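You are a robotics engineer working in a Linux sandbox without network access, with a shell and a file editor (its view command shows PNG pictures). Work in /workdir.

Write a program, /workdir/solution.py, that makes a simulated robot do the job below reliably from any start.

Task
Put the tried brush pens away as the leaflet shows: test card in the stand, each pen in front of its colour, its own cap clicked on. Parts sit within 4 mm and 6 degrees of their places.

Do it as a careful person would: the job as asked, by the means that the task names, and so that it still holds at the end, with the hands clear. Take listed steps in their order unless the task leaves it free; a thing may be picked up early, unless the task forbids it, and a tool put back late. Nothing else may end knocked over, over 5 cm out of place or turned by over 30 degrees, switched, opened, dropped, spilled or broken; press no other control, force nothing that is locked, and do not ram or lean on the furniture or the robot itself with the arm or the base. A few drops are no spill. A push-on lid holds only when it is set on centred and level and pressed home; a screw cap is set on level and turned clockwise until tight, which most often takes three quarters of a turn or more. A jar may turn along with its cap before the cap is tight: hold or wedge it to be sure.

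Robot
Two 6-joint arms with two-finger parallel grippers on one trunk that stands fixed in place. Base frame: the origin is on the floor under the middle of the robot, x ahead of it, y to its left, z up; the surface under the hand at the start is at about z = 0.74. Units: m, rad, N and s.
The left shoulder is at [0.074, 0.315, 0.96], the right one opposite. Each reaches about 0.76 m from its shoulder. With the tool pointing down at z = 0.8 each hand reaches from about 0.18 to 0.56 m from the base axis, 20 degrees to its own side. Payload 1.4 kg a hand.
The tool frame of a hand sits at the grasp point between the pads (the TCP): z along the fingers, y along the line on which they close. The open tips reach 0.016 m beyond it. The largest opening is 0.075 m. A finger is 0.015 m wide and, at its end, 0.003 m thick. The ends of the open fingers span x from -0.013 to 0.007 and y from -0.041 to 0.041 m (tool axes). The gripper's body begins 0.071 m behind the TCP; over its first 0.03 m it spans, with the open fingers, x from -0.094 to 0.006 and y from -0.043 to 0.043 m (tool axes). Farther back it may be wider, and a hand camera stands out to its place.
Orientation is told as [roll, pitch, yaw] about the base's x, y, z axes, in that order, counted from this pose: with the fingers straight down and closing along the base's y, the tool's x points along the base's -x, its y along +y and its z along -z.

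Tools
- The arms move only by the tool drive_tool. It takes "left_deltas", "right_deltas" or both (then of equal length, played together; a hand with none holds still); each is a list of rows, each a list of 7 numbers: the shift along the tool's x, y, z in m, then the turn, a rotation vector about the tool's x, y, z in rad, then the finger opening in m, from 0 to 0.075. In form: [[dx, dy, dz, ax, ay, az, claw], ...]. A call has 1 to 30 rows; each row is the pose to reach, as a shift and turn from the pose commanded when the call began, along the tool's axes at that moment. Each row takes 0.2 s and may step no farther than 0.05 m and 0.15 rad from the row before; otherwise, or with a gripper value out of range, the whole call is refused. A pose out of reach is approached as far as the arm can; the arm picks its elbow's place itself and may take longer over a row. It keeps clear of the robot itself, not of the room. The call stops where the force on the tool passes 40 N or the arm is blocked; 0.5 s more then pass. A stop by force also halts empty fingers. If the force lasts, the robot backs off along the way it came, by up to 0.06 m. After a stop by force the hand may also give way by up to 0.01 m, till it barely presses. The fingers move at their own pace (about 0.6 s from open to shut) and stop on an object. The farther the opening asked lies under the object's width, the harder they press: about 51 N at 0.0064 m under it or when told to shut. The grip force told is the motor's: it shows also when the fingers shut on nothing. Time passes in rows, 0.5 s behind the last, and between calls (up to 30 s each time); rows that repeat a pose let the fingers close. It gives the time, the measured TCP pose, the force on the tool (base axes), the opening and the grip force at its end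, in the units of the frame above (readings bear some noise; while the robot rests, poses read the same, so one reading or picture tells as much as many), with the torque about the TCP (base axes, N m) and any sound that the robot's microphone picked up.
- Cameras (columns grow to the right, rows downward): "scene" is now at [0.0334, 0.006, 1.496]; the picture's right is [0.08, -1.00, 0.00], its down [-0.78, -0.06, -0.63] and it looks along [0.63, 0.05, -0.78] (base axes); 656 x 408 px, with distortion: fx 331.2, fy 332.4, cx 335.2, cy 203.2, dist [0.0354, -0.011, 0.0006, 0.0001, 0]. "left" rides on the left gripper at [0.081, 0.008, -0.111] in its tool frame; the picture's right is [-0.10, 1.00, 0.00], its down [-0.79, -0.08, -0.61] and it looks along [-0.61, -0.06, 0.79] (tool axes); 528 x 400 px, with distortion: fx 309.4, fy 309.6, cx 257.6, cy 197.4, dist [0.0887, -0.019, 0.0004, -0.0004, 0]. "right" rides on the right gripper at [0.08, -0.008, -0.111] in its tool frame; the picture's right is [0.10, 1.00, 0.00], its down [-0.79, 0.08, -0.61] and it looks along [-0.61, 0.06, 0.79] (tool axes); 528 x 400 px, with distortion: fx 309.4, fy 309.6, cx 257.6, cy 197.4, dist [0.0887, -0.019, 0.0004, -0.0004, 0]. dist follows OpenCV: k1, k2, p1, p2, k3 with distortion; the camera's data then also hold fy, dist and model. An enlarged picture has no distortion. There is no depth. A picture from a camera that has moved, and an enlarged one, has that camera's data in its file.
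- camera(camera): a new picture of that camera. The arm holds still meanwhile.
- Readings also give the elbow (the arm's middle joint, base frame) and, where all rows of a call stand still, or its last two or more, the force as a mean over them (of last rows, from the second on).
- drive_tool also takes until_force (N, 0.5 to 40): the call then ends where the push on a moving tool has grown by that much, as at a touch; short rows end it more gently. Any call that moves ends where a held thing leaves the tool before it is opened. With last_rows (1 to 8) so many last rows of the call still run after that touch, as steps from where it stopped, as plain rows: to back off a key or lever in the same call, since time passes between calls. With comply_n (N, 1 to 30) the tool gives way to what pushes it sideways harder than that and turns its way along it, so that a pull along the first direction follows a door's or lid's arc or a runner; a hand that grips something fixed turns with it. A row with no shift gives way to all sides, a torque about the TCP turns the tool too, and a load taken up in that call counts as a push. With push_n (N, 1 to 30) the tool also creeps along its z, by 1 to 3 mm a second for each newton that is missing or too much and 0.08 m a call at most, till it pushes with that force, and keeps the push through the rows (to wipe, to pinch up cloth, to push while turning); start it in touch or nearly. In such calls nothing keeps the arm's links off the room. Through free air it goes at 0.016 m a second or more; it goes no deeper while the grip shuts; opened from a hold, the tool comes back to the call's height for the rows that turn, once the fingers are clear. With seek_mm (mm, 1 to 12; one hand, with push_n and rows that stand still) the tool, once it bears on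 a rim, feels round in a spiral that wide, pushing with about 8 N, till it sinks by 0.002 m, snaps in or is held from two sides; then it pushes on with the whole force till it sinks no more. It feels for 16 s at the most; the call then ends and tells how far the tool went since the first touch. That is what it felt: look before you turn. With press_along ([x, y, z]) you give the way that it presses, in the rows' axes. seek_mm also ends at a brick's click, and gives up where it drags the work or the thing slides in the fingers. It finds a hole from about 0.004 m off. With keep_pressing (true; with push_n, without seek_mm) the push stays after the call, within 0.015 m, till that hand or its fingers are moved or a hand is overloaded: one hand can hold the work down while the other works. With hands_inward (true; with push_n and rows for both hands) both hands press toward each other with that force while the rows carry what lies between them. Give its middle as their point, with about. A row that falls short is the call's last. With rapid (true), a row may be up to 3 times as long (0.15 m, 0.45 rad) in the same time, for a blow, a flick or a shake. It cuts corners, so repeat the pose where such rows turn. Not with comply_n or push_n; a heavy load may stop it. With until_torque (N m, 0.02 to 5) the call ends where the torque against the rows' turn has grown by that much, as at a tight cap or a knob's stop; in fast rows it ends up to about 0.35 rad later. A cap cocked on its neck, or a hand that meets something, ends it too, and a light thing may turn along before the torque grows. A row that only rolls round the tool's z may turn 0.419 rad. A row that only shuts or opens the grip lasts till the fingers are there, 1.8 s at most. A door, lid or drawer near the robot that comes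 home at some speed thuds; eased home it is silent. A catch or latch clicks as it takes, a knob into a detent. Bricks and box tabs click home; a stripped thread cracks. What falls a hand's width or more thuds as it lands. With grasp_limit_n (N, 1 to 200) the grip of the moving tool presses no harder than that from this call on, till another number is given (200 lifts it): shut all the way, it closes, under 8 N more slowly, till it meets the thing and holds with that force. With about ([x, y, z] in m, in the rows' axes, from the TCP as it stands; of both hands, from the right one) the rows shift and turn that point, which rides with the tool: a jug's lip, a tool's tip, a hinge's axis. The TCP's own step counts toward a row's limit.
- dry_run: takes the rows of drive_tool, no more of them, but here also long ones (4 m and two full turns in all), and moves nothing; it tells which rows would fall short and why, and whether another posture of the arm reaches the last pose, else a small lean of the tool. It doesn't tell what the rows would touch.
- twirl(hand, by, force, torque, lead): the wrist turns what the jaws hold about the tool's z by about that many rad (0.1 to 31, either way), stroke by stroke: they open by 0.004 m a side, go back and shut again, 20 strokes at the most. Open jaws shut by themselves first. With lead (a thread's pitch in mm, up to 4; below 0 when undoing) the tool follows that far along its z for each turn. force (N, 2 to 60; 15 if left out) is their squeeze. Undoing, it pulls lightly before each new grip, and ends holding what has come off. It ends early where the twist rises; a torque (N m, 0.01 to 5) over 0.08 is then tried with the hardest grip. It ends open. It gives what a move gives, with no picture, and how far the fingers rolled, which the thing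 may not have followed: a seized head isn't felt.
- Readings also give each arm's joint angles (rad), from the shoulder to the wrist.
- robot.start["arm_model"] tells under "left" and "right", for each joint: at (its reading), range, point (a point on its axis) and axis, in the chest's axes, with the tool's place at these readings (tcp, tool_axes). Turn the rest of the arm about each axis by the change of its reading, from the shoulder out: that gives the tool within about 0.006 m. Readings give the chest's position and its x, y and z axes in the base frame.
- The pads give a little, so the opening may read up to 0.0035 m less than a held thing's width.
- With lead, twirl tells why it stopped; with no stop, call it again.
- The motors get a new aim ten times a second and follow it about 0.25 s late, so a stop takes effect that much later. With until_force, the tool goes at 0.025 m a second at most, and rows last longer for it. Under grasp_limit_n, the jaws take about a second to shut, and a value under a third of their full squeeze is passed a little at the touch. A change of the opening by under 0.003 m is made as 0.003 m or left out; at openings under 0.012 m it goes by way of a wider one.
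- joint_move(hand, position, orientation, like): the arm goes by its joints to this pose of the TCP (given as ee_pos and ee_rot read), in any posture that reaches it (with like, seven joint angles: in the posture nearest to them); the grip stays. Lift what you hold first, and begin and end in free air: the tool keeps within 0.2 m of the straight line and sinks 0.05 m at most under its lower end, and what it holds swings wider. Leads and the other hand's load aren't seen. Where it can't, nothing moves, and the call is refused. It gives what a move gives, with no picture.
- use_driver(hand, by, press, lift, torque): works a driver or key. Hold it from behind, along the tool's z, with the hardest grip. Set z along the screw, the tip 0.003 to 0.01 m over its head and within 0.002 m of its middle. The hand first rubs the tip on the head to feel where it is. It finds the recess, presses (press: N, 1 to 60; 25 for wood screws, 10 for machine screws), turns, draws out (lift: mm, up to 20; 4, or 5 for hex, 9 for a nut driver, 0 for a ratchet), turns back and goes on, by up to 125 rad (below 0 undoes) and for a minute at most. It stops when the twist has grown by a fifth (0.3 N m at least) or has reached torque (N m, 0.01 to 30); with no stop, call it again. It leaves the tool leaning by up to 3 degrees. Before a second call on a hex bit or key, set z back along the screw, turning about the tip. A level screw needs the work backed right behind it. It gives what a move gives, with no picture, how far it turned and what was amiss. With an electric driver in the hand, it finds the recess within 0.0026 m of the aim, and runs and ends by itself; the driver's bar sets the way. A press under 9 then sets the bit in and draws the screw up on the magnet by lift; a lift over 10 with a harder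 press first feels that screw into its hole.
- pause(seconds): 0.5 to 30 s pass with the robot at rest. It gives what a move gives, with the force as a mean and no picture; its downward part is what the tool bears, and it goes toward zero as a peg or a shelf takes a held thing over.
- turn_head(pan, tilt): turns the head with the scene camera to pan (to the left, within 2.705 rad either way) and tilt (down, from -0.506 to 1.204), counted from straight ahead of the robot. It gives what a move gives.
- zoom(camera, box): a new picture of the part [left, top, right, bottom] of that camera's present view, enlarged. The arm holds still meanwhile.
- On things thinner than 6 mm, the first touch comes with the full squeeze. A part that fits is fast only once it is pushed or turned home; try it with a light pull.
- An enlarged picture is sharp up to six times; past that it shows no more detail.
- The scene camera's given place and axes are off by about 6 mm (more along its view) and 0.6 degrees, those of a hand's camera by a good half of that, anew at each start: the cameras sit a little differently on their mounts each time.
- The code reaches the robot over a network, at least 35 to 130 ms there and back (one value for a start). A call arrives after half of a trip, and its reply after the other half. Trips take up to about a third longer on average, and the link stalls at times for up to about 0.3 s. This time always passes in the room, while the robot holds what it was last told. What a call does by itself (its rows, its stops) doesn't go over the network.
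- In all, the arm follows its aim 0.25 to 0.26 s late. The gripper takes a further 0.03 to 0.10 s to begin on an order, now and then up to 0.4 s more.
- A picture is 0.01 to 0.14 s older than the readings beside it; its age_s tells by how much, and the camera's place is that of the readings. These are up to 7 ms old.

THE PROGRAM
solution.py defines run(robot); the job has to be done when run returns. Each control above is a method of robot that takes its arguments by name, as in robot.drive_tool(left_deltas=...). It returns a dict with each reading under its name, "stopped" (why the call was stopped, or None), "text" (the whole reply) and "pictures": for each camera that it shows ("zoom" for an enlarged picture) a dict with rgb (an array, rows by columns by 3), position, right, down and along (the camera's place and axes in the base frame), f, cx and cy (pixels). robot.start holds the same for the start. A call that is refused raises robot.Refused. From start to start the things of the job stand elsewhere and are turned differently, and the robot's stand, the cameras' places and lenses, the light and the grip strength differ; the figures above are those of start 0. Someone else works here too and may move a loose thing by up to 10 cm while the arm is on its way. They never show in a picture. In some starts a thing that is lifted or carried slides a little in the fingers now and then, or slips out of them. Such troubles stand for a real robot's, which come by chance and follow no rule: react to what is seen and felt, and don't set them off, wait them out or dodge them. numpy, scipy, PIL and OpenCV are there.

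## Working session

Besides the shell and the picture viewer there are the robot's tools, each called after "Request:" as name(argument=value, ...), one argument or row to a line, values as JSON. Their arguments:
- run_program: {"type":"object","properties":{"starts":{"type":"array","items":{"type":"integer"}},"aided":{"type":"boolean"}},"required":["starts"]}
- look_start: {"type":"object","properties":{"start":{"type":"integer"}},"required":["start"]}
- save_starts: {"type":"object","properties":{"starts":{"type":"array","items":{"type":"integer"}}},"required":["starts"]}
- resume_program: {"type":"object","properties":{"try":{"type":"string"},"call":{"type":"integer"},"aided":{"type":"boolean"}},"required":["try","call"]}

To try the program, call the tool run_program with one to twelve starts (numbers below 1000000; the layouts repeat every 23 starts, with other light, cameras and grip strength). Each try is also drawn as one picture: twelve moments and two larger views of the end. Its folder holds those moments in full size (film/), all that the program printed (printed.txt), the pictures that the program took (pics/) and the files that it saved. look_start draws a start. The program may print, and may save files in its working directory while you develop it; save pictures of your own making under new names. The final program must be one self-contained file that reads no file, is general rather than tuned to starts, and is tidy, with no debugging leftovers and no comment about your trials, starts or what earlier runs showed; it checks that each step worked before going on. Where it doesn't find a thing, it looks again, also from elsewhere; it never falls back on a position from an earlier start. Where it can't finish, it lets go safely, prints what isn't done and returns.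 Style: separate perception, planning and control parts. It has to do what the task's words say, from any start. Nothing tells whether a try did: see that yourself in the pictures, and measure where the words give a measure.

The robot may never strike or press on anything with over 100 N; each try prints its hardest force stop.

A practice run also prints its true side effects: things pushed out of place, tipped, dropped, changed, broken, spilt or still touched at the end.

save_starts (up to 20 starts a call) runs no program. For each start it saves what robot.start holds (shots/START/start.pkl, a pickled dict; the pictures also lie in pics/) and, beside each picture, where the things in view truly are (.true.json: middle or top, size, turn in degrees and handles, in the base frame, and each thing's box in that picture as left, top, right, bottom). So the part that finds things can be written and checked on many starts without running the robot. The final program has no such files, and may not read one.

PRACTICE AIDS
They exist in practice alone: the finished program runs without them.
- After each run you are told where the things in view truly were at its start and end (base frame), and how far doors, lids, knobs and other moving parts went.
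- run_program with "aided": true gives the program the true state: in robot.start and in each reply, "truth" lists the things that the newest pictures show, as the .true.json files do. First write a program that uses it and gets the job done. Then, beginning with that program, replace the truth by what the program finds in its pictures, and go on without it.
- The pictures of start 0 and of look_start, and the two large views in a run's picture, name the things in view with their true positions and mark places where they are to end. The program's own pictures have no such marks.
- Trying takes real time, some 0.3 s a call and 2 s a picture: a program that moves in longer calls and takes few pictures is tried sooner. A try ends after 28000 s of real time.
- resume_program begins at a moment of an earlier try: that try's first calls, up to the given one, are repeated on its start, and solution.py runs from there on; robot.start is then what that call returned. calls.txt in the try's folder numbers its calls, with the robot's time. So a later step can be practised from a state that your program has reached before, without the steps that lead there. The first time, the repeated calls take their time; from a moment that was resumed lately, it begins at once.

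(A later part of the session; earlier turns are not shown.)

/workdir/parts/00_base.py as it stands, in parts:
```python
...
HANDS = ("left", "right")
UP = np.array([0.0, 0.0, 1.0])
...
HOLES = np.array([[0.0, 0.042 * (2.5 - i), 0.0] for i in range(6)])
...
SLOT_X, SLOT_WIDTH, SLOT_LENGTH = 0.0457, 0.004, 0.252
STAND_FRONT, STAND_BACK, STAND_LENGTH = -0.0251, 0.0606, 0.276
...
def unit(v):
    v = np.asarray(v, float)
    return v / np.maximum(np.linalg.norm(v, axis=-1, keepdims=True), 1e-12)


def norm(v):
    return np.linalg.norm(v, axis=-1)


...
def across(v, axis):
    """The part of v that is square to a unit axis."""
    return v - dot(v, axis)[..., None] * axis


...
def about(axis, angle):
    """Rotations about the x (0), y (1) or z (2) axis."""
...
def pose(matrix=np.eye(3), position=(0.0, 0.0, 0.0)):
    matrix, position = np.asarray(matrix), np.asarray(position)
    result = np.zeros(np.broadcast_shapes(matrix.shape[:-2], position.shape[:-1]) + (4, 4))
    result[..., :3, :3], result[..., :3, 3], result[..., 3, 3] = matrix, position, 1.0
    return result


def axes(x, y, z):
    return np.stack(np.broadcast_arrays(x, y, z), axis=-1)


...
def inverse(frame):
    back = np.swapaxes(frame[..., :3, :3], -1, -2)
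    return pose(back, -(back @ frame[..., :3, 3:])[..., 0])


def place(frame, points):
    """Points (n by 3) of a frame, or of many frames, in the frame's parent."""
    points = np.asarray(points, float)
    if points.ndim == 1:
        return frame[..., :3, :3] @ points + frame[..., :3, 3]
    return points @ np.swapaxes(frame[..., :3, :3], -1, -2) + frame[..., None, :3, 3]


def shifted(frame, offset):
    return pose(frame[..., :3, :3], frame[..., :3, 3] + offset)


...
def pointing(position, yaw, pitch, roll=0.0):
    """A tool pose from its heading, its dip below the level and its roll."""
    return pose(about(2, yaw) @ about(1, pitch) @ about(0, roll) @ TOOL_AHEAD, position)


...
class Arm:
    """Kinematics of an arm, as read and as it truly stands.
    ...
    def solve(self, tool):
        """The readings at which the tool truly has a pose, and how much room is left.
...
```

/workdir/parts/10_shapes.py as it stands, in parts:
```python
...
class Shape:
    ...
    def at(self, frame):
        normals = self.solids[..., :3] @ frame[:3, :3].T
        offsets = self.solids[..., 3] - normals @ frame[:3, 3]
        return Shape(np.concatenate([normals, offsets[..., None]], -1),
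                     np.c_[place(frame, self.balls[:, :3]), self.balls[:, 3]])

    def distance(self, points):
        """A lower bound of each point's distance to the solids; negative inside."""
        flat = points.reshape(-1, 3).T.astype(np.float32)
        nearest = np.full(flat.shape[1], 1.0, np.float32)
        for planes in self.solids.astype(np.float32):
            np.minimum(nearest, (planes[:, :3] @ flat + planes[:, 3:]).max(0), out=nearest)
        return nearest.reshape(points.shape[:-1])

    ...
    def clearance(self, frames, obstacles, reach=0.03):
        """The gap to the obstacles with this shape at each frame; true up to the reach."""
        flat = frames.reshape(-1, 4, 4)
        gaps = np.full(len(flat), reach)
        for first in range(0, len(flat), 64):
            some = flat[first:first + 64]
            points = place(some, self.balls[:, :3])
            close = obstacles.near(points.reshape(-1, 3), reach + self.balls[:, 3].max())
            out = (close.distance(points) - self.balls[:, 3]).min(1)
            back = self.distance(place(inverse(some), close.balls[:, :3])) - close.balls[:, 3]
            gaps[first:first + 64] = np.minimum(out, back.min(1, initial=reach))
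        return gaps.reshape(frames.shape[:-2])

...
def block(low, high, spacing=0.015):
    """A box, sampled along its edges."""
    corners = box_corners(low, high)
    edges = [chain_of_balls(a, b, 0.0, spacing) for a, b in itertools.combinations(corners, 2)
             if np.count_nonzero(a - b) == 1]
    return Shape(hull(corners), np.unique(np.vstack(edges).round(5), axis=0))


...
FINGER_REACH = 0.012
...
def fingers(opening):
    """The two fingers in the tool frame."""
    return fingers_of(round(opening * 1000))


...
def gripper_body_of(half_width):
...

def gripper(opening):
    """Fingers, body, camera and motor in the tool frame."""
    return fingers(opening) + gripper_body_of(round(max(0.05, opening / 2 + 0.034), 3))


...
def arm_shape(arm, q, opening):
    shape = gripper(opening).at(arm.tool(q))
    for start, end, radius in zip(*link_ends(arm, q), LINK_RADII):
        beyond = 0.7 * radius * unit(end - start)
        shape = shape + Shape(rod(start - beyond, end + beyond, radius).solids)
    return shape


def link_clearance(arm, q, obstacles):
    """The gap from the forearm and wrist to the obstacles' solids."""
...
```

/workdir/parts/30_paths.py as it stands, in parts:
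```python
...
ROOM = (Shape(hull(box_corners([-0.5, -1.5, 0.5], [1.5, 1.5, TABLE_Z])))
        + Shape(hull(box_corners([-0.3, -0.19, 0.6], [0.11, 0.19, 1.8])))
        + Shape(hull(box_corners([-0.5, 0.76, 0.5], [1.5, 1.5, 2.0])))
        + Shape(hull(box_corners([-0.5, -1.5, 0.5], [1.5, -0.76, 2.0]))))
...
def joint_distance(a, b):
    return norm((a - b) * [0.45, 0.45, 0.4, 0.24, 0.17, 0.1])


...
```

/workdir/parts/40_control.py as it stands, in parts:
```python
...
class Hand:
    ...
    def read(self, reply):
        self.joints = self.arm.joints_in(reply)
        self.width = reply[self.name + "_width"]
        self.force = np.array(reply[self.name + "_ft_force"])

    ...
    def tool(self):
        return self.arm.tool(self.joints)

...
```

```bash
cd /workdir && cat > parts/35_plans.py <<'E'


# ---- grips, and the cheapest way from where a part is to where it belongs
#
# A grip is the pose of a part in the tool frame.

PAD = np.array([-0.002, 0.0, FINGER_REACH - 0.009])
STANDOFF, LIFT = 0.055, 0.045
HAND_OVER_COST, PUT_DOWN_COST = 1.0, 1.5


def backed(tools, distance):
    return shifted(tools, -distance * tools[..., :3, 2])


def shortfall(margin, least, enough):
    """0 for a margin that is enough, rising to 1 at the least, and infinite under that."""
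    return np.where(margin < least, np.inf, np.clip((enough - margin) / (enough - least), 0, 1) ** 2)


def work_cost(arm, tools, opening, obstacles, rise, squeeze=0.0):
    """How ill each tool pose suits for working, with a way back and a way up from it.

    The fingers may overlap the obstacles by the squeeze.
    """
    flat = tools.reshape(-1, 4, 4)
    q, room = arm.solve(flat)
    cost = shortfall(room, 0.03, 0.2)
    tips, body = fingers(opening), gripper_body(opening)

    def room_at(poses):
        return 0.5 * shortfall(arm.solve(poses)[1], 0.0, 0.1)

    def finger_cost(i):
        way = [backed(flat[i], back) for back in (0.0, 0.012, 0.028)] + [shifted(flat[i], 0.015 * UP)]
        gaps = np.min([tips.clearance(poses, obstacles, 0.004) for poses in way], axis=0)
        return shortfall(gaps, -squeeze, 0.004) + 1000 * np.maximum(-gaps, 0)

    for test in (lambda i: room_at(backed(flat[i], 0.6 * STANDOFF)) + room_at(shifted(flat[i], rise * UP)),
                 lambda i: shortfall(body.clearance(flat[i], obstacles, 0.014), 0.003, 0.014),
                 lambda i: shortfall(link_clearance(arm, q[i], obstacles), 0.005, 0.02),
                 finger_cost,
                 lambda i: shortfall(body.clearance(backed(flat[i], STANDOFF), obstacles, 0.01), 0.002, 0.01)):
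        live = np.flatnonzero(np.isfinite(cost))
        if len(live):
            cost[live] += test(live)
    return cost.reshape(tools.shape[:-2])


class Handling:
    """The grips that a kind of part allows, and which of them go together in a hand-over.

    The spins are the turns that leave the part the same; `entry` is how far it goes
    down into its place.
    """

    def __init__(self, kind, grips, spins, entry):
        self.kind, self.spins, self.entry = kind, spins, entry
        self.grips = grips[kind.shape.clearance(grips, gripper_body(0.03)) > 0.006]
        self.loose, self.wide = kind.width + 0.010, kind.width + 0.020

    def tools(self, frame, grips):
        """The tool pose for each grip and spin, with the part at a frame."""
        return frame @ self.spins @ inverse(grips)[..., None, :, :]

    def partner_costs(self, grip, others):
        """For each of the other grips and each spin, how ill it goes with a grip."""
        takers = self.tools(grip, others)
        cost = np.zeros(takers.shape[:2])
        for shape, least, enough in ((fingers(self.wide), 0.002, 0.008), (gripper(self.wide), 0.002, 0.012)):
            live = np.isfinite(cost)
            if live.any():
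                cost[live] += 0.5 * shortfall(shape.clearance(takers[live], shape, enough), least, enough)
        return cost + shortfall(-takers[..., 2, 2], -0.6, -0.2)

    @functools.cached_property
    def passes(self):
        """The cost of a hand-over from each grip to each other."""
        costs = np.full((len(self.grips),) * 2, np.inf)
        pads = place(inverse(self.grips), PAD)
        for i, grip in enumerate(self.grips):
            later = np.flatnonzero((np.arange(len(pads)) > i) & (norm(pads - pads[i]) > 0.018))
            costs[i, later] = HAND_OVER_COST + self.partner_costs(grip, self.grips[later]).min(1, initial=np.inf)
        return np.minimum(costs, costs.T)


def cylinder_handling(kind, stations, entry):
    angles = np.radians(np.arange(-165, 181, 15))
    grips = pose(about(1, angles), PAD)[:, None] @ pose(position=-np.outer(stations, UP))
    return Handling(kind, grips.reshape(-1, 4, 4), pose(about(2, angles)), entry)


HOLE_DEPTH = 0.03
HANDLINGS = {PEN: cylinder_handling(PEN, (0.012, 0.03, 0.045, 0.064, 0.082), HOLE_DEPTH),
             CAP: cylinder_handling(CAP, (0.008, 0.015, 0.0225, 0.03, 0.037), PEN.length - PEN.body)}


def levelled(frame):
    """A lying cylinder's frame, spun so that its y axis is level."""
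    z = frame[:3, 2]
    if abs(z[2]) > 0.9:
        return frame
    x = unit(across(UP, z))
    return pose(axes(x, np.cross(z, x), z), frame[:3, 3])


class Plan:
    """What it costs to bring a part to its goal from each grip of each hand.

    The spots are poses in which the part may be put down, to be taken anew.
    """

    def __init__(self, arms, kind, goal, obstacles, spots=()):
        self.arms, self.goal, self.obstacles, self.spots = arms, goal, obstacles, spots
        self.handling = handling = HANDLINGS[kind]
        self.values = {name: self.mount_costs(name, handling.grips).min(1) for name in HANDS}
        stays = {name: np.reshape([self.stay_costs(name, spot, handling.grips).min(1) for spot in spots],
                                  (len(spots), len(handling.grips))) for name in HANDS}
        for _ in range(3):
            self.spot_values = PUT_DOWN_COST + np.min(
                [(stays[name] + self.values[name]).min(1) for name in HANDS], axis=0)
            self.values = {name: np.min([self.values[name], (handling.passes + self.values[other]).min(1),
                                         (stays[name].T + self.spot_values).min(1, initial=np.inf)], axis=0)
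                           for name, other in (HANDS, HANDS[::-1])}

    def mount_costs(self, name, grips):
        handling = self.handling
        return work_cost(self.arms[name], handling.tools(self.goal, grips), handling.loose, self.obstacles,
                         handling.entry + 0.012)

    def stay_costs(self, name, frame, grips, opening=None, back=0.0, squeeze=0.0):
        """The cost of each grip and spin on the part as it rests at a frame."""
        tools = backed(self.handling.tools(frame, grips), back)
        cost = shortfall(-abs(tools[..., 2, 1]), -0.45, 0.0)
        level = np.isfinite(cost)
        cost[level] += work_cost(self.arms[name], tools[level], opening or self.handling.wide, self.obstacles,
                                 LIFT, squeeze)
        return cost

    def best_pick(self, frame, joints):
        """How to take the part from a frame: cost, hand, tool pose and opening."""
        handling, frame, choices = self.handling, levelled(frame), []
        for name in HANDS:
            useful = np.isfinite(self.values[name])
            for spare, back, extra in ((0.018, 0.0, 0.0), (0.011, 0.0, 0.3), (0.018, 0.003, 0.4),
                                       (0.011, 0.003, 0.7), (0.007, 0.003, 1.2)):
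                opening = handling.kind.width + spare
                if useful.any() and not any(choice[0] < extra + self.values[name].min() for choice in choices):
                    tools = backed(handling.tools(frame, handling.grips[useful]), back)
                    cost = (self.stay_costs(name, frame, handling.grips[useful], opening, back, 0.003) + extra
                            + self.values[name][useful, None]
                            + 0.5 * joint_distance(self.arms[name].solve(tools)[0], joints[name]))
                    choices.append((cost.min(), name, tools.reshape(-1, 4, 4)[cost.argmin()], opening))
        return min(choices, key=lambda choice: choice[0], default=(np.inf, None, None, None))

    def next_steps(self, name, grip):
        """What a hand with a grip may do next, cheapest first: cost, step and its pose.

        The pose is the tool's for "mount" and "put down", and the other hand's grip
        for "hand over".
        """
        handling, other = self.handling, HANDS[name == "left"]
        cost = self.mount_costs(name, grip)
        steps = [(cost.min(), "mount", handling.tools(self.goal, grip)[cost.argmin()])]
        for spot, value in zip(self.spots, self.spot_values):
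            cost = self.stay_costs(name, spot, grip) + value
            steps.append((cost.min(), "put down", handling.tools(spot, grip)[cost.argmin()]))
        useful = np.flatnonzero(self.values[other] + HAND_OVER_COST < steps[0][0])
        costs = handling.partner_costs(grip, handling.grips[useful]).min(1, initial=np.inf)
        steps += [(HAND_OVER_COST + cost + self.values[other][i], "hand over", handling.grips[i])
                  for i, cost in zip(useful, costs)]
        return sorted((step for step in steps if np.isfinite(step[0])), key=lambda step: step[0])


def find_meeting(giver, taker, handling, grip, new_grip, middle, obstacles, random, count=6000):
    """Joints for both arms at which a part may pass from a grip to a new one; or None."""
    fits = handling.partner_costs(grip, new_grip[None])[0]
    spins = np.flatnonzero(fits < fits.min() + 0.3)
    if not len(spins):
        return None
    spins = random.choice(spins, count)
    relative = handling.tools(grip, new_grip)[spins]
    first = pointing(np.zeros(3), giver.side * random.uniform(-2.2, 0.4, count), random.uniform(-0.4, 1.7, count),
                     random.uniform(-2.0, 2.0, count))
    first = shifted(first, middle + random.uniform(-1, 1, (count, 3)) * [0.05, 0.08, 0.05]
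                    - place(first, relative[0, :3, 3] / 2))
    second = first @ relative
    cost = fits[spins] + norm(first[:, :3, 3] - middle)
    for arm, tools in ((giver, first), (taker, second)):
        room = np.minimum(arm.solve(tools)[1], arm.solve(backed(tools, STANDOFF))[1])
        cost += shortfall(room, 0.1, 0.45)
    shape, best = gripper(handling.wide), (np.inf, None)
    for i in np.argsort(cost)[:min(40, np.isfinite(cost).sum())]:
        joints = giver.solve(first[i])[0], taker.solve(second[i])[0]
        total = cost[i] + shortfall(handling.kind.shape.clearance(first[i] @ grip, obstacles), 0.015, 0.03)
        for arm, q, partner, partner_q in ((giver, joints[0], taker, joints[1]), (taker, joints[1], giver, joints[0])):
            way = arm.solve(backed(arm.tool(q), np.array([[0.0], [0.015], [0.03], [STANDOFF]])))[0]
            opposite = arm_shape(partner, partner_q, handling.wide)
            total += (shortfall(clearance(arm, way, shape, obstacles).min(), 0.015, 0.03)
                      + shortfall(link_clearance(arm, way, opposite).min(), 0.02, 0.06)
                      + shortfall(shape.clearance(arm.tool(way[1:]), opposite).min(), 0.002, 0.008))
        if total < best[0]:
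            best = (total, joints)
    return best[1]
E
python3 - <<'E'
s=open('/workdir/parts/10_shapes.py').read()
s=s.replace('''def gripper(opening):
    """Fingers, body, camera and motor in the tool frame."""
    return fingers(opening) + gripper_body_of(round(max(0.05, opening / 2 + 0.034), 3))''','''def gripper_body(opening):
    """Body, camera and motor in the tool frame."""
    return gripper_body_of(round(max(0.05, opening / 2 + 0.034), 3))


def gripper(opening):
    return fingers(opening) + gripper_body(opening)''')
s=s.replace("            out = (close.distance(points)","            out = (close.distance(points)")
s=s.replace("gaps[first:first + 64] = np.minimum(out, back.min(1, initial=reach))","gaps[first:first + 64] = np.minimum(out, back.min(1, initial=reach))")
open('/workdir/parts/10_shapes.py','w').write(s)
E
cat > t13.py <<'E'
exec(open('lib.py').read())
rng=np.random.default_rng(0)
for k in (PEN,CAP):
    t=time.time();P=HANDLINGS[k].passes;print(k.name,P.shape,np.isfinite(P).mean(),time.time()-t)
    np.save('/tmp/passes_%s.npy'%k.name,P)
def desc(H):
    return 'phi%.0f s%.0f'%(np.degrees(np.arctan2(H[0,2],H[2,2])),place(inverse(H),PAD)[2]*1e3)
arms={n:Arm(n) for n in HANDS}
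for sx,sy in ((.55,.13),(.65,-.02),(.65,.13),(.65,-.07)):
    stand=pose(position=[sx-.0178,sy,.78]);O=ROOM+block([STAND_FRONT,-.138,-.04],[STAND_BACK,.138,0]).at(stand)+CARD.shape.at(shifted(stand,[SLOT_X,0,-.02]))+LEAFLET.at(pose(position=[sx+.18,sy+.05,0]))
    for kind in (PEN,CAP):
      o=[]
      for i in (0,2,5):
        G=[shifted(stand,HOLES[j]-HOLE_DEPTH*UP) for j in range(6)]
        oo=sum([PEN.shape.at(G[j]) for j in range(6) if j!=i]+[CAP.shape.at(shifted(G[j],PEN.body*UP)) for j in range(6) if j!=i and kind is CAP],O)
        t=time.time();pl=Plan(arms,kind,shifted(G[i],PEN.body*UP*(kind is CAP)),oo)
        for n in HANDS:
            c=pl.mount_costs(n,pl.handling.grips).min(1);o.append('%d%s %.1f %s n%d'%(i,n[0],c.min(),desc(pl.handling.grips[c.argmin()]),np.isfinite(c).sum()) if np.isfinite(c.min()) else '')
      print(sx,sy,kind.name,' | '.join(o),round(time.time()-t,1))
E
timeout 500 python3 t13.py
```

```text
pen (87, 87) 0.3218390804597701 0.7767496109008789
cap (120, 120) 0.04611111111111111 0.3889656066894531
0.55 0.13 pen 0l 0.0 phi-135 s64 n18 | 0r 0.0 phi-105 s82 n1 | 2l 0.0 phi-135 s82 n7 | 2r 0.0 phi-120 s64 n4 | 5l 0.0 phi-135 s82 n15 | 5r 0.0 phi-135 s64 n7 0.4
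0.55 0.13 cap 0l 0.0 phi-165 s8 n60 | 0r 0.0 phi-105 s8 n10 | 2l 0.0 phi-165 s22 n38 | 2r 0.0 phi-120 s8 n15 | 5l 0.0 phi-150 s15 n43 | 5r 0.0 phi-150 s15 n27 0.6
0.65 -0.02 pen 0l 0.0 phi-135 s64 n6 | 0r 0.0 phi-105 s82 n4 | 2l 0.0 phi-135 s82 n5 | 2r 0.0 phi-120 s64 n5 | 5l 0.0 phi-105 s82 n1 | 5r 0.0 phi-135 s64 n10 0.1
0.65 -0.02 cap 0l 0.0 phi-135 s8 n20 | 0r 0.0 phi-120 s22 n15 | 2l 0.0 phi-135 s22 n20 | 2r 0.0 phi-135 s22 n20 | 5l 0.0 phi-105 s8 n10 | 5r 0.0 phi-135 s8 n25 0.1
0.65 0.13 pen 0l 0.0 phi-135 s64 n11 |  | 2l 0.0 phi-135 s82 n6 | 2r 0.0 phi-105 s82 n1 | 5l 0.0 phi-135 s82 n5 | 5r 0.0 phi-135 s64 n6 0.0
0.65 0.13 cap 0l 0.0 phi-150 s15 n34 |  | 2l 0.0 phi-135 s8 n20 | 2r 0.0 phi-105 s8 n10 | 5l 0.0 phi-135 s8 n20 | 5r 0.0 phi-120 s8 n15 0.2
0.65 -0.07 pen 0l 0.0 phi-135 s64 n6 | 0r 0.0 phi-120 s64 n4 | 2l 0.0 phi-120 s64 n4 | 2r 0.0 phi-135 s82 n5 | 5l 1.0 phi-105 s82 n1 | 5r 0.0 phi-135 s64 n12 0.0
0.65 -0.07 cap 0l 0.0 phi-135 s8 n20 | 0r 0.0 phi-120 s8 n15 | 2l 0.0 phi-120 s8 n15 | 2r 0.0 phi-135 s8 n20 | 5l 0.0 phi-90 s22 n6 | 5r 0.0 phi-150 s15 n32 0.1
```

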